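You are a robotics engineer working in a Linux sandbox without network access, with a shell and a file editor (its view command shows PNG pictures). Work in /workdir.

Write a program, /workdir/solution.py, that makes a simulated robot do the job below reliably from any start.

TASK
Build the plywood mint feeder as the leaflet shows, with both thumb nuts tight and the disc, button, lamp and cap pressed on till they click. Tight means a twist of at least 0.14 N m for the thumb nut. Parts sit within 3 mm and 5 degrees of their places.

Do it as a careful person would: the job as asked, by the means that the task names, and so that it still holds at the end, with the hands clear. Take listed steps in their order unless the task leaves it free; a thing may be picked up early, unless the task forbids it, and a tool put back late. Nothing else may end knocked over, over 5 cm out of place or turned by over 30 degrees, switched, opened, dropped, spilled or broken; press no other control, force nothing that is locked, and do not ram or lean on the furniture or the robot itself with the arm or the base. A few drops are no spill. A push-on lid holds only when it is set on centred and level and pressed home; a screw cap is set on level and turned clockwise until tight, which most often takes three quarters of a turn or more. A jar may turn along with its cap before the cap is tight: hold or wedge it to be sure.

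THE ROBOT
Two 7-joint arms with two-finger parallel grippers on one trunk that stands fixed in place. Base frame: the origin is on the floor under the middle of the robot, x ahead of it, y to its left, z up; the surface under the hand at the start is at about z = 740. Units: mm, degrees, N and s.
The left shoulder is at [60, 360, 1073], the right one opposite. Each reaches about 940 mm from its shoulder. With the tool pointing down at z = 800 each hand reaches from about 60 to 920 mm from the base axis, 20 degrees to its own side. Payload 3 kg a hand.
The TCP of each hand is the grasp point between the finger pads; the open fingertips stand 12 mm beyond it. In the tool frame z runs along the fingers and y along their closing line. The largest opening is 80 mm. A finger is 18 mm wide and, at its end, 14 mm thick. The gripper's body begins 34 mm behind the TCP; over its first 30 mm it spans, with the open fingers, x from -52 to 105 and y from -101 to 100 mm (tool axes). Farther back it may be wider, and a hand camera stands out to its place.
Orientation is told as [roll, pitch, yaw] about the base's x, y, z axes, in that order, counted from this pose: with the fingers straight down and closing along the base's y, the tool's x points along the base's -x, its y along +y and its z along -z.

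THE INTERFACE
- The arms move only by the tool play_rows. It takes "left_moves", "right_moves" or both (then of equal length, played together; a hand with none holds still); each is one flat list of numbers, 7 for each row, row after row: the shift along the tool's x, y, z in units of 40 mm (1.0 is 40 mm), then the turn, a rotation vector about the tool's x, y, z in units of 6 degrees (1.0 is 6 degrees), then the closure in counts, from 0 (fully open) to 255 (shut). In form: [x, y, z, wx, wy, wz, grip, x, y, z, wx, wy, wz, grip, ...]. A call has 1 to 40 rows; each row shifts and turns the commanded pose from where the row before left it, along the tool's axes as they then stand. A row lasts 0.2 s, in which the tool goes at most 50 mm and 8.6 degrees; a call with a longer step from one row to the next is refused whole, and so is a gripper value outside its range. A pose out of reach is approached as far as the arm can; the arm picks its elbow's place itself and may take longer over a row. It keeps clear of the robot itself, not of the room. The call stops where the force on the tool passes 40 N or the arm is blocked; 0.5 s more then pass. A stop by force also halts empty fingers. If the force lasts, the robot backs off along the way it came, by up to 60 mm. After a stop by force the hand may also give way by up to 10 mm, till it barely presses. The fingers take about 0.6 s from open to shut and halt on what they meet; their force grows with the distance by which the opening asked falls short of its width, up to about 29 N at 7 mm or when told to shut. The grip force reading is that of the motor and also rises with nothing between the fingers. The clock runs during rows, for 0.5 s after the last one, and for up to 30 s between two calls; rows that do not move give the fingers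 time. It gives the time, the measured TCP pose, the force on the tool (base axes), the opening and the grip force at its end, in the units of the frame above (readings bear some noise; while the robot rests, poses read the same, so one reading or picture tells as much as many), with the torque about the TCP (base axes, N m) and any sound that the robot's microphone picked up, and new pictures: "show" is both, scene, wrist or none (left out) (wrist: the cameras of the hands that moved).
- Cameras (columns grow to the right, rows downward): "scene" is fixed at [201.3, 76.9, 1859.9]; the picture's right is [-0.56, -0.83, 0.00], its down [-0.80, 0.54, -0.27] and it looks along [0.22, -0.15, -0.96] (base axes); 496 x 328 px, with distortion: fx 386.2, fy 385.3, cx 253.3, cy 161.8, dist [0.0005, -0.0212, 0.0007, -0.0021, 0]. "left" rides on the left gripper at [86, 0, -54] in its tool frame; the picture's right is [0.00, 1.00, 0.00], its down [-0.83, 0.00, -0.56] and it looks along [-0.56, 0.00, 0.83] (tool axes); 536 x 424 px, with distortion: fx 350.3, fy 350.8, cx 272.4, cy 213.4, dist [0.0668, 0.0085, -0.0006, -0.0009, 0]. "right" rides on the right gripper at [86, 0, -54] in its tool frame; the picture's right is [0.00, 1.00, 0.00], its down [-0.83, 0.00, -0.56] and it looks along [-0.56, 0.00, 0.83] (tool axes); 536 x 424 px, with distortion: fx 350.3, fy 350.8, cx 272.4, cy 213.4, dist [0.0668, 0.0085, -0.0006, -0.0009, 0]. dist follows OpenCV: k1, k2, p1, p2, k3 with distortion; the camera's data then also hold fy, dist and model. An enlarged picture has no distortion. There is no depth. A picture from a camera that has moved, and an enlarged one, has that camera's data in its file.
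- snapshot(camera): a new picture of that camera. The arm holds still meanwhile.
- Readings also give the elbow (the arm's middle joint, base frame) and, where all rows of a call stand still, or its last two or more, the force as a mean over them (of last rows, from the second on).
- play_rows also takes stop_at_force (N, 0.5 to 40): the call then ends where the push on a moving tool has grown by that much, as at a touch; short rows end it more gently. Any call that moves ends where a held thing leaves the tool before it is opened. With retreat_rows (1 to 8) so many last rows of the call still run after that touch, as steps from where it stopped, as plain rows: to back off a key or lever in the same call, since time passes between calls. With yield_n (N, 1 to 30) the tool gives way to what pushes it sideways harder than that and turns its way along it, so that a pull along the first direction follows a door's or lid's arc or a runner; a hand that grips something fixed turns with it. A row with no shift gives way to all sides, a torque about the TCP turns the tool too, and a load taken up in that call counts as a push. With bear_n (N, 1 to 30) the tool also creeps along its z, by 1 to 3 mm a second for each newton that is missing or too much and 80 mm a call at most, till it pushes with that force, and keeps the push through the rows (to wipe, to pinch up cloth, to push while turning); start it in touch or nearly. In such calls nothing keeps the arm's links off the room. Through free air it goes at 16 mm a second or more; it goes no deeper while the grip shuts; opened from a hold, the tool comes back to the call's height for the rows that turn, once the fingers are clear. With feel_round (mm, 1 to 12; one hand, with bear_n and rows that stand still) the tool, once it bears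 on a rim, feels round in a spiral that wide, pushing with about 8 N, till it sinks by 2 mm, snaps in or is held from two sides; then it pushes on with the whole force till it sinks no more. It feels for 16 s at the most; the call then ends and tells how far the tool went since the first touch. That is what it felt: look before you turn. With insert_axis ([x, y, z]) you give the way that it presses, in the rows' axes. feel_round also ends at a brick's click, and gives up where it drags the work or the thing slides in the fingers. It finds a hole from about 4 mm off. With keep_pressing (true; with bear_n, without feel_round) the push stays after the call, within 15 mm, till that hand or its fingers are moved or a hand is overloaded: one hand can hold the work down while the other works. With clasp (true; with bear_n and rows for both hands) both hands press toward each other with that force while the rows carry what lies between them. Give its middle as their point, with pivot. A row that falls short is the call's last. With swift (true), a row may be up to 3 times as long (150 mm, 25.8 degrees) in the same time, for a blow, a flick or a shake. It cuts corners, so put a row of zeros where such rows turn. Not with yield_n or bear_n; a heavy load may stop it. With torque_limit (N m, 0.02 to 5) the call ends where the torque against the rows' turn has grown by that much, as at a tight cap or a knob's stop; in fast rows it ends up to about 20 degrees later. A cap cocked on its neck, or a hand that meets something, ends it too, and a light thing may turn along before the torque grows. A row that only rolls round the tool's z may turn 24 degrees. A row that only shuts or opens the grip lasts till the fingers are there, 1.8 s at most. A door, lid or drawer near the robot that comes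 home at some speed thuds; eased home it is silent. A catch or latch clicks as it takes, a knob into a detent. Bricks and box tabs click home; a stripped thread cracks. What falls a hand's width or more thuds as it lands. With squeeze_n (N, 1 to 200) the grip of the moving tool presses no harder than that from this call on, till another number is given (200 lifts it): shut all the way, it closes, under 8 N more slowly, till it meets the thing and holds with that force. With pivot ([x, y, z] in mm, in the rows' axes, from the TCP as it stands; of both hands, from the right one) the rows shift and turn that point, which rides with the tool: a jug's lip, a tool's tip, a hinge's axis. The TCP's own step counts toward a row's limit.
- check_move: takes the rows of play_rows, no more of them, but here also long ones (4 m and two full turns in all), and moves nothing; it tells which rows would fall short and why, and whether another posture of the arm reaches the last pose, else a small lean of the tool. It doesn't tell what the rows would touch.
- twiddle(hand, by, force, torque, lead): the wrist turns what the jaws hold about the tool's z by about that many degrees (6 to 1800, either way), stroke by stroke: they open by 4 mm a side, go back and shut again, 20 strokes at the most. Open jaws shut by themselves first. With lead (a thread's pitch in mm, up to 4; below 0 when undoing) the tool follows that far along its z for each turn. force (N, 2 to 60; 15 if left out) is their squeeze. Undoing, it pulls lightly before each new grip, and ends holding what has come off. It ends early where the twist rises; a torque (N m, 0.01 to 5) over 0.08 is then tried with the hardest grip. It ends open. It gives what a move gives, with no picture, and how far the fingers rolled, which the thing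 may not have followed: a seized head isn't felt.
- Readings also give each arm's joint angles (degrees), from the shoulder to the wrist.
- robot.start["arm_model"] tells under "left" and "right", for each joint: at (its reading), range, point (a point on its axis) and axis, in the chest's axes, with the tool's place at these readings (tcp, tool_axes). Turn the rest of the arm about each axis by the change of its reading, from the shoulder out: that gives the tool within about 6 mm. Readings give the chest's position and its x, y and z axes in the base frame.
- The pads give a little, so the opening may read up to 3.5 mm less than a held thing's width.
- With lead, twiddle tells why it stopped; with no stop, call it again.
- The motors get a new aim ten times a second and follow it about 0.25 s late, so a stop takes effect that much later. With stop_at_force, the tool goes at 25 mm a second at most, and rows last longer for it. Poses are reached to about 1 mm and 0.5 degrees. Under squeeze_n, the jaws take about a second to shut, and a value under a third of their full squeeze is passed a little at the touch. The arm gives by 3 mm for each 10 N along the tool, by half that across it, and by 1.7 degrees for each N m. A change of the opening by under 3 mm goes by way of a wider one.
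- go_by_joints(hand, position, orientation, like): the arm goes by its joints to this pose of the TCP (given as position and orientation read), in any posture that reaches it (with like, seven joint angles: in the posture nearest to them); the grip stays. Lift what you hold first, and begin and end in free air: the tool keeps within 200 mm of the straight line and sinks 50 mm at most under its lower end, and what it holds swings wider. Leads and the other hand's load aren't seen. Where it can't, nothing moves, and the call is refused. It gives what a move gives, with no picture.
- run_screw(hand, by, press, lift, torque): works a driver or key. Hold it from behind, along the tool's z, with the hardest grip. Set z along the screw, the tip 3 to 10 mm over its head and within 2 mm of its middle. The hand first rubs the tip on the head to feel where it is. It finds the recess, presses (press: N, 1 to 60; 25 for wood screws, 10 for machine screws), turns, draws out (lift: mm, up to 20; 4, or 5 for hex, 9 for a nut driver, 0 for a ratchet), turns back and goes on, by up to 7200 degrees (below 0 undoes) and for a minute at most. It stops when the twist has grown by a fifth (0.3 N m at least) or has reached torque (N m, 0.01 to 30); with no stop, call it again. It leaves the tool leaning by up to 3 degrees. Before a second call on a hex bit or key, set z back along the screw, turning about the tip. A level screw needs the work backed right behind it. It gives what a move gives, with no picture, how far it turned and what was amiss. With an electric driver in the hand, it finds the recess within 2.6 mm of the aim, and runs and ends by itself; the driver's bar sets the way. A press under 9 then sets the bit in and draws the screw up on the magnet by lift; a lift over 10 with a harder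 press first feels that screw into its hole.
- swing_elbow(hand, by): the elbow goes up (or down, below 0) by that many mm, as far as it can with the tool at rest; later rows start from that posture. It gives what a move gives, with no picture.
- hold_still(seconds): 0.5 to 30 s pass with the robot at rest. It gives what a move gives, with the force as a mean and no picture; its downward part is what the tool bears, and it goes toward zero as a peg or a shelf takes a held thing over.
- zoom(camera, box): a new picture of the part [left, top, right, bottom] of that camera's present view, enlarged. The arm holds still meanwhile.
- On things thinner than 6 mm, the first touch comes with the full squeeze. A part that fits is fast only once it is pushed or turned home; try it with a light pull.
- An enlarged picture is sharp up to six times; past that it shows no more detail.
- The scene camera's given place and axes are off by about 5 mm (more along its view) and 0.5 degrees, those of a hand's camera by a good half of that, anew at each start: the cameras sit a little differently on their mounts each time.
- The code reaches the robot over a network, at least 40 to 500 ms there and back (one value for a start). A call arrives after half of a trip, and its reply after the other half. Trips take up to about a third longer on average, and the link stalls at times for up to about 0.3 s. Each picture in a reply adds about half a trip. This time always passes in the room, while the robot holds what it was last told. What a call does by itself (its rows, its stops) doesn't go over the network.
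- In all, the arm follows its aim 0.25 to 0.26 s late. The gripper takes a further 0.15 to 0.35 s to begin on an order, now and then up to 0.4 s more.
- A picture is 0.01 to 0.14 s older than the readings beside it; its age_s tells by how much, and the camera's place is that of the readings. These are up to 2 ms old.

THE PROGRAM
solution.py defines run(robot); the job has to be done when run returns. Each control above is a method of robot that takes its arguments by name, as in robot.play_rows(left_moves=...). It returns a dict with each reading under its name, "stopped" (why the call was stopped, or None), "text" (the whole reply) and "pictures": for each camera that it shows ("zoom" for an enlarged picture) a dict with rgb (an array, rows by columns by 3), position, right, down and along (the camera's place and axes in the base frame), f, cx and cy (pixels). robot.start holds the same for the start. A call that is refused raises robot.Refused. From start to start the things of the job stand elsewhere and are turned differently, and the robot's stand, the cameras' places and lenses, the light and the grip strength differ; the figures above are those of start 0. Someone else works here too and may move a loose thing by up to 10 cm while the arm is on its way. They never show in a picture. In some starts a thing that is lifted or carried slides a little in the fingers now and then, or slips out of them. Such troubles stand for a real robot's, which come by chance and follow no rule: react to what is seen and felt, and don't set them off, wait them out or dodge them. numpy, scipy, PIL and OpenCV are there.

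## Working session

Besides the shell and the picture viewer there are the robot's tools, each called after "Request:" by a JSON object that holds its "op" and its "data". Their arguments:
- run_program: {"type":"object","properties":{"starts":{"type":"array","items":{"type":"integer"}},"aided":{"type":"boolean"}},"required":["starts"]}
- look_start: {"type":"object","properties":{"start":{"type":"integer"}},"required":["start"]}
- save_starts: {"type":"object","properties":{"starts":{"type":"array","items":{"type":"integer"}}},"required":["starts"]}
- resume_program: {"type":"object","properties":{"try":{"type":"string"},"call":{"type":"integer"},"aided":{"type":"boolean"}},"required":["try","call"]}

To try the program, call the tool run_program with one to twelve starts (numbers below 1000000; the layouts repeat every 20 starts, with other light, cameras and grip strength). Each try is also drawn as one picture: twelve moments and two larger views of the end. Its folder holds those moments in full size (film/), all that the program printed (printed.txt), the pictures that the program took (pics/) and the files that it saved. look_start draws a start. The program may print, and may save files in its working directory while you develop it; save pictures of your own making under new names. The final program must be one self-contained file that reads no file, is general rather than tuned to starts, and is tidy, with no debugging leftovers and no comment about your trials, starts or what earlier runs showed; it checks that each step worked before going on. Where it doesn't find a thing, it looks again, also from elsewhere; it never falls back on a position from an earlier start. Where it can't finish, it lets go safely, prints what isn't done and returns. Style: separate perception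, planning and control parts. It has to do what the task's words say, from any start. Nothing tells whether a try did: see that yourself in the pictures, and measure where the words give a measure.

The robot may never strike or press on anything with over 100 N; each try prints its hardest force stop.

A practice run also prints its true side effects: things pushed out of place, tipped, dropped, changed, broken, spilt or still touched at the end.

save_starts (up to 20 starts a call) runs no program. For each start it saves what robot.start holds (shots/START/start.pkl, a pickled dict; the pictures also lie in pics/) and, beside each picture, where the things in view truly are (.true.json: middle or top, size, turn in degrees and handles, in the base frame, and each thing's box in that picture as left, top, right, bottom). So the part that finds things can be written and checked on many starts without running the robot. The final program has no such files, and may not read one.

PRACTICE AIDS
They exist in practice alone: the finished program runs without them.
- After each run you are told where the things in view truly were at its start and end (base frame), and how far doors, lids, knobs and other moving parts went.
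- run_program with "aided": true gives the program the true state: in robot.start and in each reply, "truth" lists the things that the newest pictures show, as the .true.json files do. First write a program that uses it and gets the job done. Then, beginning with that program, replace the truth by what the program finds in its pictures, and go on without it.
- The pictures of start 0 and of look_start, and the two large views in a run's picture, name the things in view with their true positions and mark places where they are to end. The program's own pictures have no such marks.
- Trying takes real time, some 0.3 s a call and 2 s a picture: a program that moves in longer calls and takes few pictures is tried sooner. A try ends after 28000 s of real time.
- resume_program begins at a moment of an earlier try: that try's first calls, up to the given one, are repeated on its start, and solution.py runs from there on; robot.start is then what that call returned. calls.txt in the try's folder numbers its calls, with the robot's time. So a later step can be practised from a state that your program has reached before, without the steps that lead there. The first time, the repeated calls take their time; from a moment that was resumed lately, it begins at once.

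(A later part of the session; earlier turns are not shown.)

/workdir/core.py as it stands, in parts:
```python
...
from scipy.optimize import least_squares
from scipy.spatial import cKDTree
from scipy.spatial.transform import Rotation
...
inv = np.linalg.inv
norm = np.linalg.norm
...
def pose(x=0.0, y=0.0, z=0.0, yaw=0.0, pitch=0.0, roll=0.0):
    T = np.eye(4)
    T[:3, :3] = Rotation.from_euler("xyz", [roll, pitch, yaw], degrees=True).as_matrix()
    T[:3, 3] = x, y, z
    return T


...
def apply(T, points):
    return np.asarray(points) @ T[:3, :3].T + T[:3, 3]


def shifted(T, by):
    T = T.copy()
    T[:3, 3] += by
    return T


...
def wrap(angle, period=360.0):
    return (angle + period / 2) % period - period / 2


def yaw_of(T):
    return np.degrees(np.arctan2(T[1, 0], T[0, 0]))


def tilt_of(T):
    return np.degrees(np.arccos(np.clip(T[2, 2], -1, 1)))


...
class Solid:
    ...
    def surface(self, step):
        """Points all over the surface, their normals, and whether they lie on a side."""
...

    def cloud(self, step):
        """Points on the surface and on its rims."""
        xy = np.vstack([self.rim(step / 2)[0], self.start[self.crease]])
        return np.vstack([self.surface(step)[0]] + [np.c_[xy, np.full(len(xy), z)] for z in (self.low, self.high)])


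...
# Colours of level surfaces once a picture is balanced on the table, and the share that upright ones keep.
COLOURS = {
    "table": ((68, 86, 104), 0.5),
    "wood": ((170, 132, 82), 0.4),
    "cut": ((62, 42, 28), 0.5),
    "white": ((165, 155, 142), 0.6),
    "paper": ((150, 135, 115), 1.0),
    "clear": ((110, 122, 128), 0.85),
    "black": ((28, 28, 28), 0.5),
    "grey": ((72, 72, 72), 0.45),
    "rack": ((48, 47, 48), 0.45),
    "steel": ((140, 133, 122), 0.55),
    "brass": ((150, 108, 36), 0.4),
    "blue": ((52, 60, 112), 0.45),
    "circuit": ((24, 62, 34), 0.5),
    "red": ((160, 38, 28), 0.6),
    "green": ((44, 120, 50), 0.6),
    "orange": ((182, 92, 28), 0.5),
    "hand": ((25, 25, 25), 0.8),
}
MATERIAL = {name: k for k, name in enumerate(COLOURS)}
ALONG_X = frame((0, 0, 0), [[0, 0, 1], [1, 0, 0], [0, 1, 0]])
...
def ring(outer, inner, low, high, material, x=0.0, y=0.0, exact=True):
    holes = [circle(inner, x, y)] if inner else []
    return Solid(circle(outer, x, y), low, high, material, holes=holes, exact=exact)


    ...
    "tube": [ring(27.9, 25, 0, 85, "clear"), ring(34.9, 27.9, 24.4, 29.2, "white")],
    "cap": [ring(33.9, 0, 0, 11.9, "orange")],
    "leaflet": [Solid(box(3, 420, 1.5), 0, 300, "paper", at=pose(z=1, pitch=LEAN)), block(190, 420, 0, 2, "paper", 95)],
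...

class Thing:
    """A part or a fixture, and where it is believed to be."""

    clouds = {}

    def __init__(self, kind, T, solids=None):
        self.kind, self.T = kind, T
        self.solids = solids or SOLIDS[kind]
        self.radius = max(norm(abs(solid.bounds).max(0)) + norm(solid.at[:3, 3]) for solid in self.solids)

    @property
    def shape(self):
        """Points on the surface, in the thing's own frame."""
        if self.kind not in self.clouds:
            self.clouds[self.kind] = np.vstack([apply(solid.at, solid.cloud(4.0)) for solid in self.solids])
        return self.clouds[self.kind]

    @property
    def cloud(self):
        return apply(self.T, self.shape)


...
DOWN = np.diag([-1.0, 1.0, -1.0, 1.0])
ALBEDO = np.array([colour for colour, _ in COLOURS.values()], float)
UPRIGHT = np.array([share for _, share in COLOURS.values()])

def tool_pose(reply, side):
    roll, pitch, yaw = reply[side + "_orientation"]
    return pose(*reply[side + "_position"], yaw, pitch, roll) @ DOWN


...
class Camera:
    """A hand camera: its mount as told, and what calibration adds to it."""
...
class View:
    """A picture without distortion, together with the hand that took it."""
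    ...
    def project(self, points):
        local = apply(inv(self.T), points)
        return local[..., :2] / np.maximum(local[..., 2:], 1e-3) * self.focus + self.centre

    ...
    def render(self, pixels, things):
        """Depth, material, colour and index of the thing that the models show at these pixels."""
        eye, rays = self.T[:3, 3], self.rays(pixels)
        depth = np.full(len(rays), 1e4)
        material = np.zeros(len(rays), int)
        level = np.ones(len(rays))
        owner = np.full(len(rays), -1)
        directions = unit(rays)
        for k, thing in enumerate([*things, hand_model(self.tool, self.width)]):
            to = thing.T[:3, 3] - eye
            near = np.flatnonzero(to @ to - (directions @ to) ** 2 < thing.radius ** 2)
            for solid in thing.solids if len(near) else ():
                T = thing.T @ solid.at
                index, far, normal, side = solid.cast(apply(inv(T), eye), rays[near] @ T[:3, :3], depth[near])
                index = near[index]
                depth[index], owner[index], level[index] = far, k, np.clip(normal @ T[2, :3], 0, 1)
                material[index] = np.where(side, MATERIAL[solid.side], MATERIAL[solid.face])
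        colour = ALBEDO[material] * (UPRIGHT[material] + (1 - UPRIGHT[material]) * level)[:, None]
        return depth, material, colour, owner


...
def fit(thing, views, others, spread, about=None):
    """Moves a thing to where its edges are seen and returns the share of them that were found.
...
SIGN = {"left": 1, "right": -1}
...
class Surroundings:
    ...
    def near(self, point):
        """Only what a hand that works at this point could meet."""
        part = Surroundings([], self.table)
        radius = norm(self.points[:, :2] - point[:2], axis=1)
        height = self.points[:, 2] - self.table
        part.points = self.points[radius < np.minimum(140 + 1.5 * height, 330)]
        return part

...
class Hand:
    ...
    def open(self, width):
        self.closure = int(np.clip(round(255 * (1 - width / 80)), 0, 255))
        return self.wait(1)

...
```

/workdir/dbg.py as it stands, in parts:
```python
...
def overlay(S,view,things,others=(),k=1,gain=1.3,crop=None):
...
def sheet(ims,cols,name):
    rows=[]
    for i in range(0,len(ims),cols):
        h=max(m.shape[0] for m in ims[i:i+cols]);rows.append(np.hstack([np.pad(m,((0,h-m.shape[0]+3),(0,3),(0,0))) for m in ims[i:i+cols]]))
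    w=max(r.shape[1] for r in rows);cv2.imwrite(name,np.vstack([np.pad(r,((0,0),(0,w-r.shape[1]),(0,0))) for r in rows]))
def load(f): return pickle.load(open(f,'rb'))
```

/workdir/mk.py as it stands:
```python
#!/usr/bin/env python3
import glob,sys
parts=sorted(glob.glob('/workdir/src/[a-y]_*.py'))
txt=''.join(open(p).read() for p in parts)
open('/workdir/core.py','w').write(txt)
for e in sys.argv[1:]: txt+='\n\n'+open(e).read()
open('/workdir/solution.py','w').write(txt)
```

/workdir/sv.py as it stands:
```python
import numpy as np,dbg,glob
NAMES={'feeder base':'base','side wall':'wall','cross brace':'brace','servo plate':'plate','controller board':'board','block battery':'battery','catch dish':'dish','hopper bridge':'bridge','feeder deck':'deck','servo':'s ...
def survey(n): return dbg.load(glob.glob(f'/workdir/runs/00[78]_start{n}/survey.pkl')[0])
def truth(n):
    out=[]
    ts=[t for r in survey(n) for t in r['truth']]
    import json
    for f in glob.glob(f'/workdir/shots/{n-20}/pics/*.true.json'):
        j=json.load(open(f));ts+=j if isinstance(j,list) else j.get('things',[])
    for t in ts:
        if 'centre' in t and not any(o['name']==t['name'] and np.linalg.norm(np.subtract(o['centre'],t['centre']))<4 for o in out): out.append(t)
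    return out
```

```bash
cd /workdir && cat > src/d_search.py <<'EOF'


# ======================================================================================
# Perception: finding things by colour and shape
# ======================================================================================

ROUND = ("dish", "button", "lamp", "spacer", "nut", "tube", "cap")
# The ways in which a thing can rest other than upright, as (pitch, roll).
RESTS = {
    "dish": [(0, 180)],
    "battery": [(90, 0), (-90, 0), (0, -90)],
    "board": [(0, 180)],
    "wall": [(90, 0)],
    "brace": [(0, 90)],
    "servo": [(0, 90), (0, -90), (75, 0), (-75, 0)],
    "deck": [],
    "button": [(0, 85), (0, 180)],
    "lamp": [(0, 85), (0, 180)],
    "disc": [(0, 163)],
    "spacer": [(0, 90)],
    "nut": [(0, 90), (0, 180)],
    "tube": [(0, 94), (0, 180)],
    "cap": [(0, 90), (0, 180)],
}


def likeness(seen, expected):
    """From 0 to 1, how well colours match those expected, with allowance for light and shade."""
    power = (expected * expected).sum(-1)
    light = np.clip((seen * expected).sum(-1) / power, 0.6, 1.35)
    off = ((seen - light[..., None] * expected) ** 2).sum(-1) / (4 + 0.05 * light * np.sqrt(power)) ** 2
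    return 1 / (1 + (off / 2.5) ** 2)


def balance(camera, views):
    """Sets a camera's gains so that the commonest colour, which is the table's, reads as in the models."""
    pixels = np.vstack([view.smooth[::6, ::6].reshape(-1, 3) for view in views])
    votes = [(likeness(pixels, colour + 1) > 0.5).sum() for colour in pixels[::len(pixels) // 60]]
    commonest = pixels[::len(pixels) // 60][np.argmax(votes)]
    camera.gain = np.float32(ALBEDO[MATERIAL["table"]] / np.median(pixels[likeness(pixels, commonest) > 0.5], axis=0))


class Evidence:
    """A view at half size, and how far the things known so far explain it."""

    def __init__(self, view, things):
        self.view = view
        self.seen = view.smooth[::2, ::2] * view.camera.gain
        rows, columns = self.seen.shape[:2]
        self.pixels = 2.0 * np.stack(np.meshgrid(np.arange(columns), np.arange(rows)), -1).reshape(-1, 2)
        self.depth, material, self.colour, self.owner = view.render(self.pixels, things)
        self.masked = cv2.dilate(np.uint8(material == MATERIAL["hand"]).reshape(rows, columns), np.ones((5, 5))) > 0
        self.explain()

    def explain(self):
        colour = np.float32(self.colour.reshape(self.seen.shape))
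        matches = [likeness(self.seen, np.roll(colour, shift, (0, 1))) for shift in ((0, 0), (0, 1), (1, 0), (0, -1), (-1, 0))]
        shadow = likeness(self.seen, 0.7 * colour)
        self.known = np.maximum(np.max([*matches, shadow], axis=0), 0.25).ravel()

    def add(self, thing):
        depth, _, colour, owner = self.view.render(self.pixels, [thing])
        nearer = (owner == 0) & (depth < self.depth)
        self.depth[nearer], self.colour[nearer] = depth[nearer], colour[nearer]
        self.explain()

    def gain(self, thing):
        """By how many pixels a thing would explain the view better, and how many it would cover."""
        depth, _, colour, owner = self.view.render(self.pixels, [thing])
        covered = (owner == 0) & (depth < self.depth) & ~self.masked.ravel()
        return (likeness(self.seen.reshape(-1, 3)[covered], colour[covered]) - self.known[covered]).sum(), covered.sum()


class Figure:
    """Coloured points that stand for a kind of thing as it rests in one way, with its lowest point at height 0."""

    def __init__(self, kind, pitch, roll):
        thing = Thing(kind, pose(pitch=pitch, roll=roll))
        cloud = thing.cloud
        self.kind = kind
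        self.T = shifted(thing.T, -np.r_[(cloud.min(0) + cloud.max(0))[:2] / 2, cloud[:, 2].min()])
        self.radius = norm(np.ptp(cloud, axis=0)[:2]) / 2
        self.step = max(np.sqrt(len(cloud)) / 5, 2.5)
        parts = []
        for solid in thing.solids:
            points, normals, side = solid.surface(self.step)
            T = self.T @ solid.at
            parts.append(np.c_[apply(T, points), normals @ T[:3, :3].T,
                               np.where(side, MATERIAL[solid.side], MATERIAL[solid.face]),
                               solid.areas(side)])
        parts = np.vstack(parts)
        parts = parts[parts[:, 5] > -0.3]
        covered = np.zeros(len(parts), bool)
        for solid in thing.solids:
            covered |= solid.holds(apply(inv(self.T @ solid.at), parts[:, :3] + 0.4 * parts[:, 3:6]))
        parts = np.float32(parts[~covered])
        self.points, self.normals, self.areas = parts[:, :3], parts[:, 3:6], parts[:, 7]
        material = parts[:, 6].astype(int)
        shade = UPRIGHT[material] + (1 - UPRIGHT[material]) * np.clip(self.normals[:, 2], 0, 1)
        self.colours = np.float32(ALBEDO[material] * shade[:, None])

    def score(self, places, evidence, thin=1):
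        """For each row of x, y, z and yaw, by about how many pixels the figure would explain the views better."""
        points, normals, areas, colours = (a[::thin] for a in (self.points, self.normals, self.areas, self.colours))
        turns = np.float32(Rotation.from_euler("z", places[:, 3:], degrees=True).as_matrix())
        total = np.zeros(len(places))
        for e in evidence:
            view, T = e.view, np.float32(e.view.T)
            margin = -self.radius * view.focus[0] / norm(places[:, :3] - T[:3, 3], axis=1)
            rows = np.flatnonzero(view.inside(view.project(places[:, :3]), margin[:, None]))
            to_view = (T[:3, :3].T @ turns[rows]).transpose(0, 2, 1)
            local = points @ to_view + np.float32(apply(inv(T), places[rows, :3]))[:, None]
            depth = np.maximum(local[..., 2], 20)
            pixels = np.rint((local[..., :2] / depth[..., None] * view.focus + view.centre) / 2).astype(int)
            inside = ((pixels >= 0) & (pixels < e.seen.shape[1::-1])).all(-1)
            index = np.where(inside, pixels[..., 1] * e.seen.shape[1] + pixels[..., 0], 0)
            size = np.maximum(-((normals @ to_view) * local).sum(-1), 0) * areas * (view.focus[0] / 2) ** 2 / depth ** 3
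            size *= inside & ~e.masked.ravel()[index] & (depth < e.depth[index] + 3)
            total[rows] += (size * (likeness(e.seen.reshape(-1, 3)[index], colours) - e.known[index])).sum(1)
        return total * thin

    def seeds(self, evidence, heights, count, chance):
        """Places that put a point of the figure on an unexplained pixel of its colour."""
        found = []
        weight = self.areas * (0.3 + np.maximum(self.normals[:, 2], 0))
        for e in evidence:
            index = np.flatnonzero((e.known < 0.6) & ~e.masked.ravel())
            index = chance.choice(index, 12 * len(index)) if len(index) else index
            point = chance.choice(len(weight), len(index), p=weight / weight.sum())
            match = likeness(e.seen.reshape(-1, 3)[index], self.colours[point]) > 0.7
            index, offset = index[match], self.points[point[match]]
            z, yaw = chance.choice(heights, len(index)), chance.uniform(-180, 180, len(index))
            rays, eye = e.view.rays(e.pixels[index]), e.view.T[:3, 3]
            hit = eye + rays * ((z + offset[:, 2] - eye[2]) / np.minimum(rays[:, 2], -0.05))[:, None]
            turned = (offset[:, 0] + 1j * offset[:, 1]) * np.exp(1j * np.radians(yaw))
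            found.append(np.c_[hit[:, 0] - turned.real, hit[:, 1] - turned.imag, z, yaw])
        return np.vstack(found)

    def search(self, evidence, heights, allowed, wanted):
        """The best few places of the figure where it is allowed to be, as (score, thing)."""
        chance = np.random.default_rng(0)
        places = self.seeds(evidence, heights, 0, chance)
        places = chance.permutation(places[allowed(places)])[:3000]
        if not len(places):
            return []
        scores = self.score(places, evidence, max(1, len(self.points) // 70))
        found = []
        for _ in range(wanted):
            best = places[scores.argmax()]
            apart = norm(places[:, :2] - best[:2], axis=1) / max(12, self.radius / 3) + abs(wrap(places[:, 3] - best[3])) / 120
            scores[apart < 1] = -np.inf
            for share in (1, 1, 0.6, 0.4, 0.25, 0.15):
                tries = best + share * chance.normal(size=(60, 4)) * [*[3 + self.radius / 12] * 2, 3, 8 + 250 / self.radius]
                tries[0], tries[:, 2] = best, np.clip(tries[:, 2], min(heights), max(heights))
                merit = self.score(tries, evidence, max(1, len(self.points) // 200))
                best = tries[merit.argmax()]
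            found.append((merit.max(), Thing(self.kind, pose(*best) @ self.T)))
        return sorted(found, key=lambda pair: -pair[0])
EOF
python3 - <<'EOF'
s=open('/workdir/src/a_geometry.py').read()
s=s.replace('''    def cloud(self, step):
        """Points on the surface and on its rims."""''','''    def areas(self, side):
        """The share of the surface that each point of the surface stands for."""
        face = (self.start * self.normal).sum(1) @ self.length
        return np.where(side, self.length.sum() * (self.high - self.low) / max(side.sum(), 1), face / max((~side).sum(), 1))

    def holds(self, points):
        offset = points[:, None, :2] - self.start
        run = self.along * self.length[:, None]
        spans = (offset[..., 1] > 0) != (offset[..., 1] > run[:, 1])
        crossings = spans & (((offset * self.normal).sum(2) < 0) == (run[:, 1] > 0))
        return (crossings.sum(1) % 2 == 1) & (points[:, 2] > self.low) & (points[:, 2] < self.high)

    def cloud(self, step):
        """Points on the surface and on its rims."""''')
open('/workdir/src/a_geometry.py','w').write(s)
EOF
cat > t11.py <<'EOF'
from core import *
from sv import *
import sys,time
def views(n):
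    S=survey(n);C={s:Camera(S[0],s) for s in SIGN}
    for c in C.values(): c.error=np.array([0,0,3.,0,0,0])
    V=[View(r['pictures'][s],C[s],80) for r in S for s in SIGN]
    for c in C.values(): balance(c,[v for v in V if v.camera is c])
    return V
ORDER=['leaflet','base','deck','holder','wall','wall','disc','bridge','plate','brace','brace','wall rack','brace rack','board','dish','cap','servo','tube','battery','nut','nut','button','lamp','spacer','spacer']
HEIGHTS=dict(deck=[22],plate=[16],bridge=[16],board=[0,10],wall=[3],brace=[3],servo=[0,3])
def mosaic(V,things):
    import core
    return [dbg.overlay(core,v,things) for v in V]
if __name__=='__main__':
  for n in map(int,sys.argv[1:]):
    V=views(n);t0=time.time();E=[Evidence(v,[]) for v in V];W=[];T=truth(n);print(n,V[0].camera.gain,V[1].camera.gain)
    for k in ORDER:
        t1=time.time();c=[]
        for pr in[(0,0)]+RESTS.get(k,[]):
            f=Figure(k,*pr);r=f.search(E,740.+np.array(HEIGHTS.get(k,[0,0,0,5,12] if k in ROUND else [0])),lambda p:(p[:,0]>250)&(p[:,0]<950)&(abs(p[:,1])<700),4);c+=[(s,t,pr) for s,t in r[:2]]
        c.sort(key=lambda a:-a[0]);s,t,pr=c[0];W.append(t)
        for e in E: e.add(t)
        tt=[(norm(np.array(o['centre'][:2])-t.T[:2,3]),o) for o in T if NAMES.get(o['name'])==k];d,o=min(tt,key=lambda a:a[0]) if tt else (-1,{'yaw':0})
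        print('%-10s'%k,len(f.points),t.T[:3,3].round(0),'yaw %.0f'%yaw_of(t.T),'err %.0f %.0f'%(d,wrap(yaw_of(t.T)-o['yaw'])),[(int(a[0]),a[2]) for a in c[:4]],'%.1fs'%(time.time()-t1))
    print(time.time()-t0);dbg.sheet(mosaic(V,W),4,'v/a.png')
EOF
python3 mk.py && python3 t11.py 20
```

```text
20 [0.99 1.05 1.18] [0.87 0.93 1.01]
leaflet    237 [ 697. -126.  740.] yaw -4 err -1 -4 [(28497, (0, 0)), (26839, (0, 0))] 3.7s
base       182 [484. -36. 740.] yaw 87 err 5 -179 [(11382, (0, 0)), (11248, (0, 0))] 3.3s
deck       231 [ 384. -285.  762.] yaw -91 err 5 -1 [(5828, (0, 0)), (5782, (0, 0))] 2.5s
holder     177 [ 534. -262.  740.] yaw -1 err -1 -1 [(6534, (0, 0)), (4152, (0, 0))] 2.8s
wall       170 [373. 126. 743.] yaw -90 err 3 0 [(1500, (0, 0)), (1464, (0, 0)), (342, (90, 0)), (302, (90, 0))] 4.1s
wall       170 [371. 178. 743.] yaw 91 err 3 -179 [(1117, (0, 0)), (1103, (0, 0)), (360, (90, 0)), (290, (90, 0))] 4.1s
disc       179 [627. 160. 740.] yaw -104 err -1 -104 [(2374, (0, 0)), (2309, (0, 0)), (1741, (0, 163)), (1734, (0, 163))] 4.5s
bridge     168 [333. -34. 756.] yaw -0 err 6 -0 [(1015, (0, 0)), (1002, (0, 0))] 2.0s
plate      148 [459. 304. 756.] yaw 90 err 1 -180 [(954, (0, 0)), (918, (0, 0))] 2.1s
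brace      152 [341. 306. 743.] yaw 91 err 3 -179 [(247, (0, 0)), (238, (0, 0)), (11, (0, 90)), (0, (0, 90))] 2.9s
brace      152 [383. 302. 743.] yaw -89 err 4 1 [(219, (0, 0)), (218, (0, 0)), (0, (0, 90)), (0, (0, 90))] 2.9s
wall rack  162 [367. 304. 740.] yaw 0 err -1 0 [(1534, (0, 0)), (1533, (0, 0))] 1.5s
brace rack 176 [374. 145. 740.] yaw 0 err -1 0 [(933, (0, 0)), (874, (0, 0))] 2.0s
board      134 [486. 151. 752.] yaw -101 err 3 -0 [(170, (0, 180)), (45, (0, 0)), (21, (0, 0)), (0, (0, 180))] 3.4s
dish       166 [506. 638. 769.] yaw -129 err 655 -36 [(842, (0, 180)), (839, (0, 180)), (828, (0, 0)), (825, (0, 0))] 3.5s
cap        173 [640. -86. 741.] yaw -180 err -1 -180 [(155, (0, 0)), (154, (0, 0)), (153, (0, 180)), (152, (0, 180))] 3.6s
servo      185 [ 750. -272.  762.] yaw -164 err 346 -13 [(9, (75, 0)), (0, (0, 90)), (0, (0, 90)), (0, (0, -90))] 4.6s
tube       257 [ 211. -126.  771.] yaw 40 err 482 -8 [(1365, (0, 94)), (1296, (0, 94)), (954, (0, 180)), (943, (0, 180))] 5.3s
battery    187 [ 220. -252.  753.] yaw 115 err 637 21 [(187, (90, 0)), (168, (90, 0)), (154, (-90, 0)), (149, (-90, 0))] 5.6s
nut        121 [ 383. -403.  751.] yaw -82 err -1 -82 [(45, (0, 90)), (44, (0, 90)), (24, (0, 0)), (23, (0, 180))] 3.8s
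nut        121 [ 587. -471.  750.] yaw 165 err -1 165 [(34, (0, 90)), (34, (0, 90)), (10, (0, 180)), (5, (0, 0))] 3.6s
button     145 [ 349. -283.  752.] yaw -176 err 321 -144 [(70, (0, 85)), (69, (0, 85)), (58, (0, 180)), (58, (0, 180))] 4.5s
lamp       134 [ 240. -101.  773.] yaw 170 err -1 170 [(44, (0, 180)), (44, (0, 180)), (42, (0, 85)), (31, (0, 85))] 4.0s
spacer     172 [457. 298. 751.] yaw -180 err 419 169 [(107, (0, 90)), (107, (0, 90)), (33, (0, 0)), (33, (0, 0))] 3.1s
spacer     172 [335. -24. 753.] yaw 0 err 77 -11 [(65, (0, 90)), (65, (0, 90)), (33, (0, 0)), (33, (0, 0))] 3.0s
87.62165307998657
```

```bash
cd /workdir && cat > t12.py <<'EOF'
from t11 import *
import collections,pickle
def world(n):
    W=[]
    for o in truth(n):
        k=NAMES.get(o['name'])
        if k is None or k=='leaflet' or o['tilt']>1: continue
        t=Thing(k,pose(yaw=o['yaw']));s=t.shape;c=(s.min(0)+s.max(0))/2;c[2]=0
        t.T=pose(*o['centre'][:2],o['foot_top_z'][0],o['yaw'])@pose(*-c);W.append(t)
    w=[t for t in W if t.kind=='wall'];b=[t for t in W if t.kind=='brace'];m=lambda L:np.mean([t.T[:2,3] for t in L],0)
    W+=[Thing('wall rack',pose(*m(w),740,-90)),Thing('brace rack',pose(*m(b),740,-90)),Thing('holder',pose(*(m(w)+[163,-415]),740,0))]
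    if n==20: W+=[Thing(k,pose(*v)) for k,v in[('nut',(591.3,-467.7,740,0)),('cap',(638,-92,740,0)),('lamp',(281.6,-176,740,0)),('disc',(625.4,156.7,740,-115.7)),('leaflet',(694,-134,740,-2.9))]]
    return W
def calib(V,W):
    big=[t for t in W if t.kind in('base','deck','plate','bridge')]
    for c in {v.camera for v in V}:
        for reach in(8,3):
            M=[]
            for v in V:
                if v.camera is not c: continue
                for t in big:
                    if not v.inside(v.project(t.T[:3,3])): continue
                    cp=Thing(t.kind,t.T)
                    if fit(cp,[v],[o for o in W if o is not t],(reach/2,reach/2,1,.01,.01,1))>.4: M.append((v,v.project(apply(cp.T,t.shape[::50])),t.cloud[::50]))
            def f(x):
                c.error=x;return np.concatenate([(v.project(P)-p).ravel() for v,p,P in M]+[x/[4,4,8,.4,.4,.4]])
            f(least_squares(f,c.error,loss='soft_l1').x)
if __name__=='__main__':
    D=collections.defaultdict(list)
    for n in(20,33,22,25,28,34,37):
        V=views(n);W=world(n);calib(V,W);d=collections.defaultdict(list);print(n,V[0].camera.error,V[1].camera.error,flush=True)
        for v in V:
            px=np.stack(np.meshgrid(np.arange(536),np.arange(424)),-1).reshape(-1,2)*1.
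            _,m,col,o=v.render(px,W);lev=(col.sum(1)/ALBEDO[m].sum(1)>.95)|(UPRIGHT[m]==1);key=(o*100+m*2+lev).reshape(424,536).astype(np.float32);ok=(cv2.erode(key,np.ones((3,3)))==cv2.dilate(key,np.ones((3,3)))).ravel()&(o>=0)&(o<len(W))
            im=(v.smooth*v.camera.gain).reshape(-1,3)
            for kk in np.unique(key.ravel()[ok]):
                s=ok&(key.ravel()==kk);kk=int(kk);d[list(COLOURS)[kk%100//2],W[kk//100].kind,kk%2].append(im[s])
        for k,a in d.items():
            a=np.vstack(a)
            if len(a)>12: D[k].append(np.median(a,0))
    pickle.dump(dict(D),open('colours.pkl','wb'))
    for k in sorted(D): a=np.array(D[k]);print(k,len(a),np.median(a,0).round(0),'min',a.min(0).round(0),'max',a.max(0).round(0))
EOF
time python3 t12.py
```

```text
20 [-2.96 -2.02 -6.5  -0.14  0.1   0.46] [-4.23  0.53 -1.58 -0.04  0.08 -0.16]
33 [ 4.92 -1.24  0.94 -0.29 -0.38 -0.18] [-2.47  0.59  1.83 -0.17  0.27  0.41]
22 [-4.27  0.66  1.37 -0.17 -0.11 -0.  ] [ 1.56  1.16 -3.02  0.21  0.19 -0.32]
25 [-1.17  5.11 -0.21  0.51  0.21  0.03] [ 2.58  3.07 -2.14  0.51 -0.26 -0.32]
28 [-1.95  0.87 -1.42 -0.31  0.29  0.09] [-0.1   2.68  3.77  0.15  0.15 -0.52]
34 [ 0.41  1.37  0.8   0.23 -0.14 -0.12] [ 2.54 -0.4   0.88 -0.13  0.2  -0.29]
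37 [ 3.69  0.01  0.33  0.02 -0.25 -0.15] [-0.9   0.82  2.28  0.4   0.09 -0.15]
('black', 'battery', 0) 6 [18. 24. 30.] min [16. 21. 26.] max [45. 61. 86.]
('black', 'battery', 1) 7 [54. 56. 57.] min [37. 46. 55.] max [77. 74. 71.]
('black', 'board', 0) 6 [15. 21. 17.] min [ 8. 14.  9.] max [19. 24. 20.]
('black', 'board', 1) 7 [44. 43. 42.] min [36. 37. 32.] max [59. 57. 54.]
('black', 'button', 0) 6 [18. 24. 29.] min [15. 20. 24.] max [25. 30. 34.]
('black', 'holder', 1) 7 [21. 27. 32.] min [11. 13. 17.] max [25. 31. 37.]
('black', 'lamp', 0) 5 [18. 23. 28.] min [14. 18. 22.] max [21. 26. 32.]
('black', 'spacer', 0) 7 [19. 23. 25.] min [15. 18. 21.] max [20. 25. 29.]
('black', 'spacer', 1) 7 [47. 48. 49.] min [39. 42. 43.] max [50. 50. 51.]
('blue', 'servo', 0) 7 [26. 36. 65.] min [15. 26. 56.] max [35. 46. 79.]
('blue', 'servo', 1) 7 [ 44.  53. 100.] min [40. 50. 82.] max [ 71.  76. 115.]
('brass', 'base', 0) 1 [81. 54. 15.] min [81. 54. 15.] max [81. 54. 15.]
('brass', 'nut', 0) 2 [41. 41. 24.] min [39. 39. 24.] max [43. 44. 25.]
('brass', 'nut', 1) 2 [161. 137.  60.] min [157. 133.  58.] max [165. 142.  63.]
('brass', 'servo', 0) 2 [34. 35. 49.] min [29. 33. 27.] max [38. 37. 71.]
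('brass', 'servo', 1) 3 [109.  95.  70.] min [45. 48. 61.] max [131. 107.  72.]
('circuit', 'board', 1) 7 [43. 69. 49.] min [27. 58. 38.] max [56. 74. 56.]
('clear', 'tube', 0) 7 [82. 88. 92.] min [75. 79. 83.] max [89. 96. 98.]
('cut', 'base', 0) 7 [36. 30. 24.] min [29. 25. 19.] max [40. 34. 25.]
('cut', 'brace', 0) 5 [34. 24. 15.] min [26. 18. 10.] max [37. 32. 30.]
('cut', 'brace', 1) 7 [69. 54. 40.] min [68. 52. 39.] max [77. 61. 54.]
('cut', 'bridge', 0) 7 [39. 39. 30.] min [32. 29. 21.] max [62. 49. 45.]
('cut', 'deck', 0) 7 [43. 33. 23.] min [35. 28. 15.] max [92. 75. 51.]
('cut', 'disc', 0) 1 [35. 28. 20.] min [35. 28. 20.] max [35. 28. 20.]
('cut', 'plate', 0) 6 [50. 46. 37.] min [28. 21. 12.] max [74. 59. 60.]
('cut', 'wall', 0) 7 [47. 37. 27.] min [45. 34. 22.] max [51. 44. 39.]
('cut', 'wall', 1) 7 [61. 47. 35.] min [60. 46. 33.] max [70. 58. 49.]
('green', 'deck', 1) 7 [58. 99. 54.] min [54. 93. 54.] max [ 60. 106.  59.]
('green', 'lamp', 0) 2 [28. 70. 39.] min [26. 55. 30.] max [30. 84. 49.]
('green', 'lamp', 1) 6 [ 44. 105.  57.] min [ 41. 100.  56.] max [ 47. 107.  58.]
('grey', 'holder', 0) 7 [31. 33. 34.] min [26. 27. 28.] max [37. 38. 40.]
('grey', 'holder', 1) 7 [72. 73. 75.] min [67. 68. 68.] max [74. 78. 79.]
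('orange', 'cap', 0) 2 [60. 70. 84.] min [52. 58. 70.] max [69. 82. 97.]
('orange', 'cap', 1) 2 [163.  93.  40.] min [161.  91.  38.] max [164.  96.  42.]
('paper', 'leaflet', 1) 1 [148. 145. 136.] min [148. 145. 136.] max [148. 145. 136.]
('rack', 'brace rack', 0) 5 [25. 27. 33.] min [17. 17. 15.] max [37. 40. 43.]
('rack', 'brace rack', 1) 7 [52. 51. 51.] min [49. 48. 47.] max [60. 63. 70.]
('rack', 'wall rack', 0) 7 [29. 30. 32.] min [24. 25. 26.] max [32. 34. 40.]
('rack', 'wall rack', 1) 7 [44. 43. 42.] min [38. 36. 33.] max [47. 46. 48.]
('red', 'button', 0) 5 [79. 27. 25.] min [62. 25. 24.] max [89. 67. 67.]
('red', 'button', 1) 7 [134.  49.  45.] min [130.  41.  34.] max [136.  65.  73.]
('red', 'deck', 1) 7 [132.  51.  40.] min [124.  48.  39.] max [144.  54.  45.]
('steel', 'battery', 1) 2 [62. 64. 65.] min [61. 61. 60.] max [63. 67. 69.]
('steel', 'board', 0) 6 [37. 52. 44.] min [25. 41. 28.] max [49. 63. 72.]
('steel', 'board', 1) 7 [147. 142. 131.] min [117. 113. 105.] max [183. 178. 168.]
('steel', 'deck', 0) 7 [121. 114. 103.] min [111. 106.  94.] max [132. 124. 122.]
('steel', 'deck', 1) 5 [138. 128. 121.] min [128. 125. 114.] max [143. 140. 127.]
('white', 'battery', 1) 7 [162. 157. 149.] min [154. 152. 143.] max [169. 178. 192.]
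('white', 'disc', 0) 2 [92. 84. 71.] min [86. 77. 65.] max [98. 92. 76.]
('white', 'disc', 1) 2 [171. 165. 154.] min [162. 157. 147.] max [180. 172. 161.]
('white', 'dish', 0) 7 [93. 91. 86.] min [85. 84. 80.] max [110. 111. 108.]
('white', 'dish', 1) 7 [121. 117. 108.] min [119. 115. 106.] max [128. 129. 130.]
('white', 'tube', 1) 7 [150. 151. 147.] min [142. 139. 132.] max [161. 164. 161.]
('wood', 'base', 1) 7 [155. 130.  91.] min [150. 127.  86.] max [166. 147. 112.]
('wood', 'brace', 0) 4 [75. 62. 44.] min [65. 52. 36.] max [88. 73. 59.]
('wood', 'bridge', 1) 7 [155. 131.  91.] min [150. 126.  87.] max [163. 142. 107.]
('wood', 'deck', 1) 7 [151. 125.  86.] min [143. 122.  84.] max [158. 131.  89.]
('wood', 'disc', 1) 2 [152. 126.  85.] min [149. 125.  84.] max [155. 128.  85.]
('wood', 'plate', 1) 7 [150. 121.  81.] min [139. 113.  75.] max [167. 146. 110.]
('wood', 'wall', 0) 7 [87. 70. 45.] min [80. 65. 42.] max [93. 79. 57.]
('wood', 'wall', 1) 7 [152. 127.  88.] min [147. 124.  86.] max [160. 141. 115.]
real	1m14.305s
user	2m13.330s
sys	0m2.178s
```

```bash
cd /workdir && python3 - <<'EOF'
import re
s=open('/workdir/src/b_models.py').read()
a=s.index('COLOURS = {');b=s.index('MATERIAL =')
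s=s[:a]+'''COLOURS = {
    "table": ((68, 86, 104), 0.5),
    "wood": ((153, 128, 88), 0.54),
    "cut": ((64, 50, 37), 0.65),
    "white": ((155, 150, 141), 0.6),
    "paper": ((148, 145, 136), 1.0),
    "clear": ((100, 108, 114), 0.82),
    "black": ((42, 43, 45), 0.5),
    "grey": ((72, 73, 75), 0.45),
    "rack": ((48, 47, 47), 0.58),
    "steel": ((143, 138, 128), 0.65),
    "brass": ((150, 122, 50), 0.5),
    "blue": ((44, 53, 100), 0.62),
    "circuit": ((38, 66, 45), 0.5),
    "red": ((133, 48, 41), 0.58),
    "green": ((48, 103, 56), 0.65),
    "orange": ((163, 93, 40), 0.55),
    "hand": ((25, 25, 25), 0.8),
}
'''+s[b:]
s=s.replace('''"cap": [ring(33.9, 0, 0, 11.9, "orange")],''','''"cap": [ring(33.9, 28.5, 0, 8, "orange"), ring(33.9, 0, 8, 11.9, "orange")],''')
open('/workdir/src/b_models.py','w').write(s)
EOF
cat > src/d_search.py <<'EOF'


# ======================================================================================
# Perception: finding things by colour and shape
# ======================================================================================

def likeness(seen, expected):
    """From 0 to 1, how well colours match those expected, with allowance for light and shade."""
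    power = np.einsum("...i,...i", expected, expected)
    product = np.einsum("...i,...i", seen, expected)
    light = np.clip(product / power, 0.6, 1.35)
    off = np.einsum("...i,...i", seen, seen) - 2 * light * product + light ** 2 * power
    return 1 / (1 + (off / 2.5 / (4 + 0.05 * light * np.sqrt(power)) ** 2) ** 2)


def balance(camera, views):
    """Sets a camera's gains so that the commonest colour, which is the table's, reads as in the models."""
    pixels = np.vstack([view.smooth[::6, ::6].reshape(-1, 3) for view in views]) + 0.1
    commonest = max(pixels[::len(pixels) // 60], key=lambda colour: likeness(pixels, colour).sum())
    typical = np.median(pixels[likeness(pixels, commonest) > 0.5], axis=0)
    camera.gain = np.float32(ALBEDO[MATERIAL["table"]] / typical)


class Table:
    """The height and the outline of the table, and the patches of it that were seen bare."""

    CELL = 5.0

    def __init__(self, views, height):
        self.height = height
        x, y = np.meshgrid(np.arange(0, 1200, self.CELL), np.arange(-1000, 1000, self.CELL), indexing="ij")
        self.cells = np.stack([x, y, np.full(x.shape, height)], -1)
        bare = np.zeros(x.shape, bool)
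        for view in views:
            pixels = view.project(self.cells)
            bare |= view.inside(pixels) & (likeness(view.colours(pixels), ALBEDO[MATERIAL["table"]]) > 0.7)
        _, labels = cv2.connectedComponents(cv2.erode(np.uint8(bare), np.ones((3, 3))))
        self.sides = ConvexHull(self.cells[labels == np.bincount(labels[labels > 0]).argmax()][:, :2]).equations
        self.space = cv2.distanceTransform(np.uint8(bare), cv2.DIST_L2, 5) * self.CELL

    def holds(self, points, margin=0.0):
        return (points[:, :2] @ self.sides[:, :2].T + self.sides[:, 2]).max(1) < -margin


class Evidence:
    """A view at half size, and how far the things known so far explain it."""

    def __init__(self, view, things, table):
        self.view = view
        self.seen = (view.smooth[::2, ::2] * view.camera.gain).reshape(-1, 3)
        self.size = (view.size + 1) // 2
        self.pixels = 2.0 * np.stack(np.meshgrid(*map(np.arange, self.size)), -1).reshape(-1, 2)
        self.depth, material, self.colour, _ = view.render(self.pixels, things)
        self.usable = ~self.grown(material == MATERIAL["hand"], 5)
        self.on_table = table.holds(self.meet(np.arange(len(self.pixels)), table.height), -20)
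        self.known = np.zeros(len(self.pixels), np.float32)
        self.explain(np.arange(len(self.pixels)))

    def grown(self, mask, by):
        return cv2.dilate(np.uint8(mask).reshape(self.size[::-1]), np.ones((by, by))).ravel() > 0

    def meet(self, index, height):
        """Where the rays of some pixels come down to a height."""
        rays, eye = self.view.rays(self.pixels[index]), self.view.T[:3, 3]
        return eye + rays * ((height - eye[2]) / np.minimum(rays[:, 2], -0.05))[:, None]

    def explain(self, index):
        colours = [np.take(self.colour, index + step, 0, mode="clip") for step in (0, 1, -1, *self.size[0] * [1, -1] * np.ones(2, int))]
        matches = [likeness(self.seen[index], colour) for colour in (*colours, 0.7 * colours[0])]
        self.known[index] = np.maximum(np.max(matches, axis=0), 0.25)

    def cover(self, thing):
        """The pixels that a thing would cover, with its depth and colour there."""
        pixels = self.view.project(thing.cloud[::5])
        index = np.flatnonzero(((self.pixels > pixels.min(0) - 8) & (self.pixels < pixels.max(0) + 8)).all(1))
        depth, _, colour, owner = self.view.render(self.pixels[index], [thing])
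        nearer = (owner == 0) & (depth < self.depth[index]) & self.usable[index]
        return index[nearer], depth[nearer], colour[nearer]

    def add(self, thing):
        index, self.depth[index], self.colour[index] = self.cover(thing)
        self.explain(np.flatnonzero(self.grown(np.bincount(index, minlength=len(self.pixels)), 3)))


class Figure:
    """Coloured points that stand for a kind of thing as it rests in one way, with its lowest point at height 0."""

    def __init__(self, kind, rest):
        thing = Thing(kind, rest)
        cloud = thing.cloud
        self.kind = kind
        self.T = shifted(rest, -np.r_[(cloud.min(0) + cloud.max(0))[:2] / 2, cloud[:, 2].min()])
        self.radius = norm(np.ptp(cloud, axis=0)[:2]) / 2
        samples = []
        for solid in thing.solids:
            points, normals, side = solid.surface(max(np.sqrt(len(cloud)) / 6, 2.5))
            T = self.T @ solid.at
            material = np.where(side, MATERIAL[solid.side], MATERIAL[solid.face])
            samples.append(np.c_[apply(T, points), normals @ T[:3, :3].T, solid.areas(side), material])
        samples = np.vstack(samples)
        outside = samples[:, :3] + 0.4 * samples[:, 3:6]
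        hidden = np.any([solid.holds(apply(inv(self.T @ solid.at), outside)) for solid in thing.solids], axis=0)
        samples = np.float32(np.random.default_rng(0).permutation(samples[~hidden & (samples[:, 5] > -0.3)]))
        self.points, self.normals, self.areas = samples[:, :3], samples[:, 3:6], samples[:, 6]
        self.colours = np.float32(shaded(samples[:, 7].astype(int), self.normals[:, 2]))

    def score(self, places, evidence, count):
        """For each row of x, y, z and yaw, by about how many pixels the figure would explain the views better."""
        points, normals, areas, colours = (a[:count] for a in (self.points, self.normals, self.areas, self.colours))
        turns = np.float32(Rotation.from_euler("z", places[:, 3:], degrees=True).as_matrix())
        total = np.zeros(len(places))
        for e in evidence:
            view, T = e.view, np.float32(e.view.T)
            margin = -self.radius * view.focus[0] / norm(places[:, :3] - T[:3, 3], axis=1)
            rows = np.flatnonzero(view.inside(view.project(places[:, :3]), margin[:, None]))
            if not len(rows):
                continue
            to_view = turns[rows].transpose(0, 2, 1) @ T[:3, :3]
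            local = points @ to_view + np.float32(apply(inv(T), places[rows, :3]))[:, None]
            depth = np.maximum(local[..., 2], 20)
            u, v = (np.rint((local[..., k] / depth * view.focus[k] + view.centre[k]) / 2).astype(int) for k in (0, 1))
            inside = (u >= 0) & (u < e.size[0]) & (v >= 0) & (v < e.size[1])
            index = (v * e.size[0] + u) * inside
            size = np.maximum(-np.einsum("...i,...i", normals @ to_view, local), 0) * areas / depth ** 3
            size *= inside & e.usable[index] & (depth < e.depth[index] + 3)
            total[rows] += (size * (likeness(e.seen[index], colours) - e.known[index])).sum(1) * view.focus[0] ** 2 / 4
        return total * self.areas.sum() / areas.sum()

    def seeds(self, e, heights, chance):
        """Places that put a point of the figure on an unexplained pixel of its colour."""
        weight = self.areas * (0.3 + np.maximum(self.normals[:, 2], 0))
        index = np.flatnonzero((e.known < 0.5) & e.usable & e.on_table)
        index = chance.choice(index, min(20 * len(index), 20000))
        point = chance.choice(len(weight), len(index), p=weight / weight.sum())
        match = likeness(e.seen[index], self.colours[point]) > 0.7
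        index, offset = index[match], self.points[point[match]]
        z, yaw = chance.choice(heights, len(index)), chance.uniform(-180, 180, len(index))
        turned = (offset[:, 0] + 1j * offset[:, 1]) * np.exp(1j * np.radians(yaw))
        return np.c_[e.meet(index, z + offset[:, 2])[:, :2] - np.c_[turned.real, turned.imag], z, yaw]

    def search(self, evidence, heights, allowed):
        """The best few places of the figure among those allowed, as pairs of a score and a thing."""
        chance = np.random.default_rng(0)
        places = np.vstack([self.seeds(e, heights, chance) for e in evidence])
        places = chance.permutation(places[allowed(places)])[:2500]
        scores = self.score(places, evidence, 60) if len(places) else np.zeros(1)
        wander = np.array([3 + self.radius / 12, 3 + self.radius / 12, 0, 6 + 300 / self.radius])
        found = []
        while len(found) < 5 and scores.max() > (0.25 * max(score for score, _ in found) if found else 0):
            best = places[scores.argmax()]
            apart = norm(places[:, :3] - best[:3], axis=1) / (8 + self.radius / 4) + abs(wrap(places[:, 3] - best[3])) / 150
            scores[apart < 1] = -np.inf
            for share in (1, 0.7, 0.45, 0.3, 0.15):
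                tries = best + np.vstack([np.zeros(4), share * wander * chance.normal(size=(40, 4))])
                merit = self.score(tries, evidence, 250)
                best = tries[merit.argmax()]
            found.append((max(merit.max(), 0), Thing(self.kind, pose(*best) @ self.T)))
        return found


def search(kind, evidence, world, table, near=None, reach=np.inf):
    """The likeliest poses of a thing of this kind that rests on the table, on its stand or on a known thing."""
    floors = table.height + np.array([0, STANDS.get(kind, 0)])
    tops = {round(thing.T[2, 3] + solid.high) for thing in world if tilt_of(thing.T) < 3
            for solid in thing.solids if solid.at[2, 2] == 1} if kind not in FURNITURE else ()
    ground = cKDTree(np.vstack([np.zeros((1, 3))] + [thing.cloud for thing in world]))

    def allowed(places):
        rests = np.isin(places[:, 2], floors) | (ground.query(places[:, :3], distance_upper_bound=4)[0] < 4)
        close = True if near is None else norm(places[:, :2] - near[:2], axis=1) < reach
        return rests & close & table.holds(places)

    heights = np.r_[np.repeat(floors, 1 + len(tops) // 6), list(tops)]
    found = [pair for rest in rests(kind) for pair in Figure(kind, rest).search(evidence, heights, allowed)]
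    return sorted(found, key=lambda pair: -pair[0])
EOF
python3 - <<'EOF'
s=open('/workdir/src/d_search.py').read()
s=s.replace('''for step in (0, 1, -1, *self.size[0] * [1, -1] * np.ones(2, int))]''','''for step in (0, 1, -1, width, -width)]''').replace('''    def explain(self, index):
''','''    def explain(self, index):
        width = self.size[0]
''').replace('''        rests = np.isin''','''        borne = np.isin''').replace('return rests & close','return borne & close')
s=s.replace('''        index, self.depth[index], self.colour[index] = self.cover(thing)
''','''        index, depth, colour = self.cover(thing)
        self.depth[index], self.colour[index] = depth, colour
''')
open('/workdir/src/d_search.py','w').write(s)
s=open('/workdir/src/a_geometry.py').read()
s=s.replace('from scipy.spatial import cKDTree','from scipy.spatial import ConvexHull, cKDTree')
open('/workdir/src/a_geometry.py','w').write(s)
s=open('/workdir/src/c_perception.py').read()
s=s.replace('''        colour = ALBEDO[material] * (UPRIGHT[material] + (1 - UPRIGHT[material]) * level)[:, None]
        return depth, material, colour, owner''','''        return depth, material, shaded(material, level), owner''')
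s=s.replace('''def tool_pose(reply''','''def shaded(material, level):
    """The colours of surfaces whose normals point upward by so much."""
    return ALBEDO[material] * (UPRIGHT[material] + (1 - UPRIGHT[material]) * np.clip(level, 0, 1))[:, None]


def tool_pose(reply''').replace("np.clip(normal @ T[2, :3], 0, 1)","normal @ T[2, :3]").replace("for colour, _ in COLOURS.values()], float)","for colour, _ in COLOURS.values()], np.float32)")
open('/workdir/src/c_perception.py','w').write(s)
s=open('/workdir/src/b_models.py').read()
s=s.replace('''

class Thing:''','''
FURNITURE = ("leaflet", "holder", "base")
ROUND = ("dish", "button", "lamp", "spacer", "nut", "tube", "cap")
# The heights of the racks and risers on which the kit holds some of its parts.
STANDS = {"wall": 3, "brace": 3, "board": 10, "plate": 16, "bridge": 16, "deck": 22}
# The ways in which a part can rest other than upright, as pitch and roll.
TUMBLED = {
    "dish": [(0, 180)],
    "battery": [(90, 0), (-90, 0)],
    "wall": [(90, 0)],
    "brace": [(0, 90)],
    "servo": [(0, 90), (0, -90)],
    "button": [(0, 85), (0, 180)],
    "lamp": [(0, 85)],
    "disc": [(0, 163)],
    "spacer": [(0, 90)],
    "nut": [(0, 90), (0, 180)],
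    "tube": [(0, 94), (0, 180)],
    "cap": [(0, 90), (0, 180)],
}


def rests(kind):
    return [pose(pitch=pitch, roll=roll) for pitch, roll in [(0, 0), *TUMBLED.get(kind, ())]]


class Thing:''')
open('/workdir/src/b_models.py','w').write(s)
EOF
cat > t11.py <<'EOF'
import os;os.environ['OMP_NUM_THREADS']=os.environ['OPENBLAS_NUM_THREADS']='1'
from core import *
from sv import *
import sys,time,pickle,core
cv2.setNumThreads(1)
def views(n):
    S=survey(n);C={s:Camera(S[0],s) for s in SIGN}
    V=[View(r['pictures'][s],C[s],80) for r in S for s in SIGN]
    for c in C.values(): balance(c,[v for v in V if v.camera is c])
    if os.path.exists('cal.pkl'):
        for s in SIGN: C[s].error=dbg.load('cal.pkl')[n][s]
    return V
ORDER=['leaflet','base','deck','holder','wall','wall','disc','bridge','plate','brace','brace','board','dish','cap','servo','tube','battery','nut','nut','button','lamp','spacer','spacer']
def short(t): return '%d/%d'%(tilt_of(t.T),t.T[2,3]-740+.5)
if __name__=='__main__':
  for n in map(int,sys.argv[1:]):
    V=views(n);t0=time.time();tab=Table(V,740.);E=[Evidence(v,[],tab) for v in V];W=[];T=truth(n);out=[]
    for k in ORDER:
        t1=time.time();c=search(k,E,W,tab)
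        if not c: out.append(k+' NONE');continue
        s,t=c[0];new=[t];o=[w for w in W if w.kind==k]
        if o and k in('wall','brace'): new.append(Thing(k+' rack',pose(*(t.T+o[0].T)[:2,3]/2,740,yaw_of(t.T))))
        for q in new:
            W.append(q)
            for e in E: e.add(q)
        cen=(t.cloud.min(0)+t.cloud.max(0))/2
        tt=[(norm(np.array(o['centre'])-cen),o) for o in T if NAMES.get(o['name'])==k];d,o=min(tt,key=lambda a:a[0]) if tt else (-1,None)
        dy=0 if o is None or k in ROUND or tilt_of(t.T)>5 else wrap(yaw_of(t.T)-o['yaw'],180 if k in('wall','brace','plate','bridge') else 360)
        other=[a for a in c if norm(a[1].T[:3,3]-t.T[:3,3])>40];alt=[a for a in c if abs(tilt_of(a[1].T)-tilt_of(t.T))>20]
        if len(sys.argv)==2: print('%-10s'%k,t.T[:3,3].round(0),short(t),'err %.0f %.0f'%(d,dy),int(s),'else',[int(a[0]) for a in other[:1]],'alt',[(int(a[0]),short(a[1])) for a in alt[:1]],'%.1fs'%(time.time()-t1))
        elif (d>5 and k!='nut') or abs(dy)>8 or tilt_of(t.T)>5 or (k in ROUND and t.T[2,3]>741): out.append('%s %s e%.0f y%.0f s%d'%(k,short(t),d,dy,s))
    print(n,'%.0fs'%(time.time()-t0),'; '.join(out),flush=True);pickle.dump([(t.kind,t.T) for t in W],open(f'v/w{n}.pkl','wb'))
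    if len(sys.argv)==2: dbg.sheet([dbg.overlay(core,v,W) for v in V],4,'v/a.png')
EOF
python3 mk.py; rm -f cal.pkl; cat > t13.py <<'EOF'
from t12 import *
import multiprocessing as mp
def one(n):
    V=views(n);calib(V,world(n));return n,{'left':V[0].camera.error,'right':V[1].camera.error}
with mp.Pool(2) as p: d=dict(p.map(one,range(20,40)))
pickle.dump(d,open('cal.pkl','wb'))
EOF
time python3 t13.py; python3 t11.py 20
```

```text
leaflet    [ 688. -134.  740.] 0/0 err -1 0 34984 else [] alt [] 0.8s
base       [484. -39. 740.] 0/0 err 4 -1 13893 else [8009] alt [] 1.1s
deck       [ 384. -288.  740.] 0/0 err 22 1 6220 else [] alt [] 0.6s
holder     [ 535. -267.  740.] 0/0 err -1 0 6678 else [4074] alt [] 0.7s
wall       [371. 125. 740.] 0/0 err 3 -0 1755 else [1533] alt [(803, '89/6')] 1.2s
wall       [368. 176. 743.] 0/3 err 2 0 1342 else [796] alt [(796, '89/6')] 1.3s
disc       [625. 156. 740.] 0/0 err -1 0 3109 else [] alt [(2561, '163/20')] 1.3s
bridge     [332. -40. 756.] 0/16 err 0 0 1435 else [] alt [] 0.3s
plate      [459. 304. 756.] 0/16 err 1 -1 1049 else [285] alt [] 0.3s
brace      [384. 306. 743.] 0/3 err 2 1 307 else [304] alt [(200, '89/48')] 0.5s
brace      [336. 305. 740.] 0/0 err 4 -0 327 else [281] alt [(281, '89/48')] 0.6s
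board      [489. 150. 750.] 0/10 err 0 1 1521 else [] alt [] 0.4s
dish       [624.  -6. 760.] 180/20 err 0 0 930 else [] alt [(904, '0/0')] 0.9s
cap        [638. -91. 740.] 0/0 err -1 0 210 else [] alt [(193, '180/12')] 1.1s
tube       [ 222. -141.  760.] 94/20 err 433 0 1217 else [1050] alt [(1050, '0/0')] 1.1s
battery    [331. -27. 740.] 0/0 err 386 87 65 else [4] alt [(4, '89/13')] 0.9s
nut        [ 383. -412.  750.] 89/10 err -1 0 81 else [78] alt [(72, '0/0')] 0.8s
nut        [ 590. -475.  750.] 89/10 err -1 0 78 else [] alt [(68, '0/0')] 0.4s
button     [462. 304. 748.] 85/8 err 742 0 28 else [8] alt [(10, '180/31')] 0.8s
lamp       [ 281. -177.  740.] 0/0 err -1 0 48 else [34] alt [(34, '85/8')] 0.6s
spacer     [471. 328. 746.] 89/6 err 440 0 63 else [32] alt [(36, '0/0')] 0.9s
spacer     [ 350. -281.  740.] 0/0 err 204 0 33 else [32] alt [(25, '89/6')] 0.8s
20 19s servo NONE
real	0m49.100s
user	1m30.092s
sys	0m2.623s
```

```bash
cd /workdir && cat > t14.py <<'EOF'
from t11 import *
from t12 import world
n=int(sys.argv[1]);V=views(n);tab=Table(V,740.);W=world(n);E=[Evidence(v,W,tab) for v in V];ims=[]
for e in E:
    im=np.clip(e.seen*1.5,0,255).astype(np.uint8);im[(e.known<.5)&e.usable&e.on_table]=(255,0,255);im[~e.on_table]//=2
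    a=cv2.resize(im.reshape(*e.size[::-1],3)[:,:,::-1],None,fx=2,fy=2,interpolation=0);ims.append(a)
dbg.sheet(ims+[np.clip(v.raw*v.camera.gain*1.5,0,255).astype(np.uint8)[:,:,::-1] for v in V[4:]],4,'v/a.png');print(tab.sides)
EOF
python3 t14.py 20
```

```text
[[    1.      -0.01 -1008.61]
 [   -1.       0.     270.  ]
 [   -1.       0.01   268.69]
 [    1.      -0.   -1010.  ]
 [   -0.      -1.    -640.  ]
 [    0.03    -1.    -664.27]
 [    0.       1.    -560.  ]
 [    0.16     0.99  -713.49]]
```

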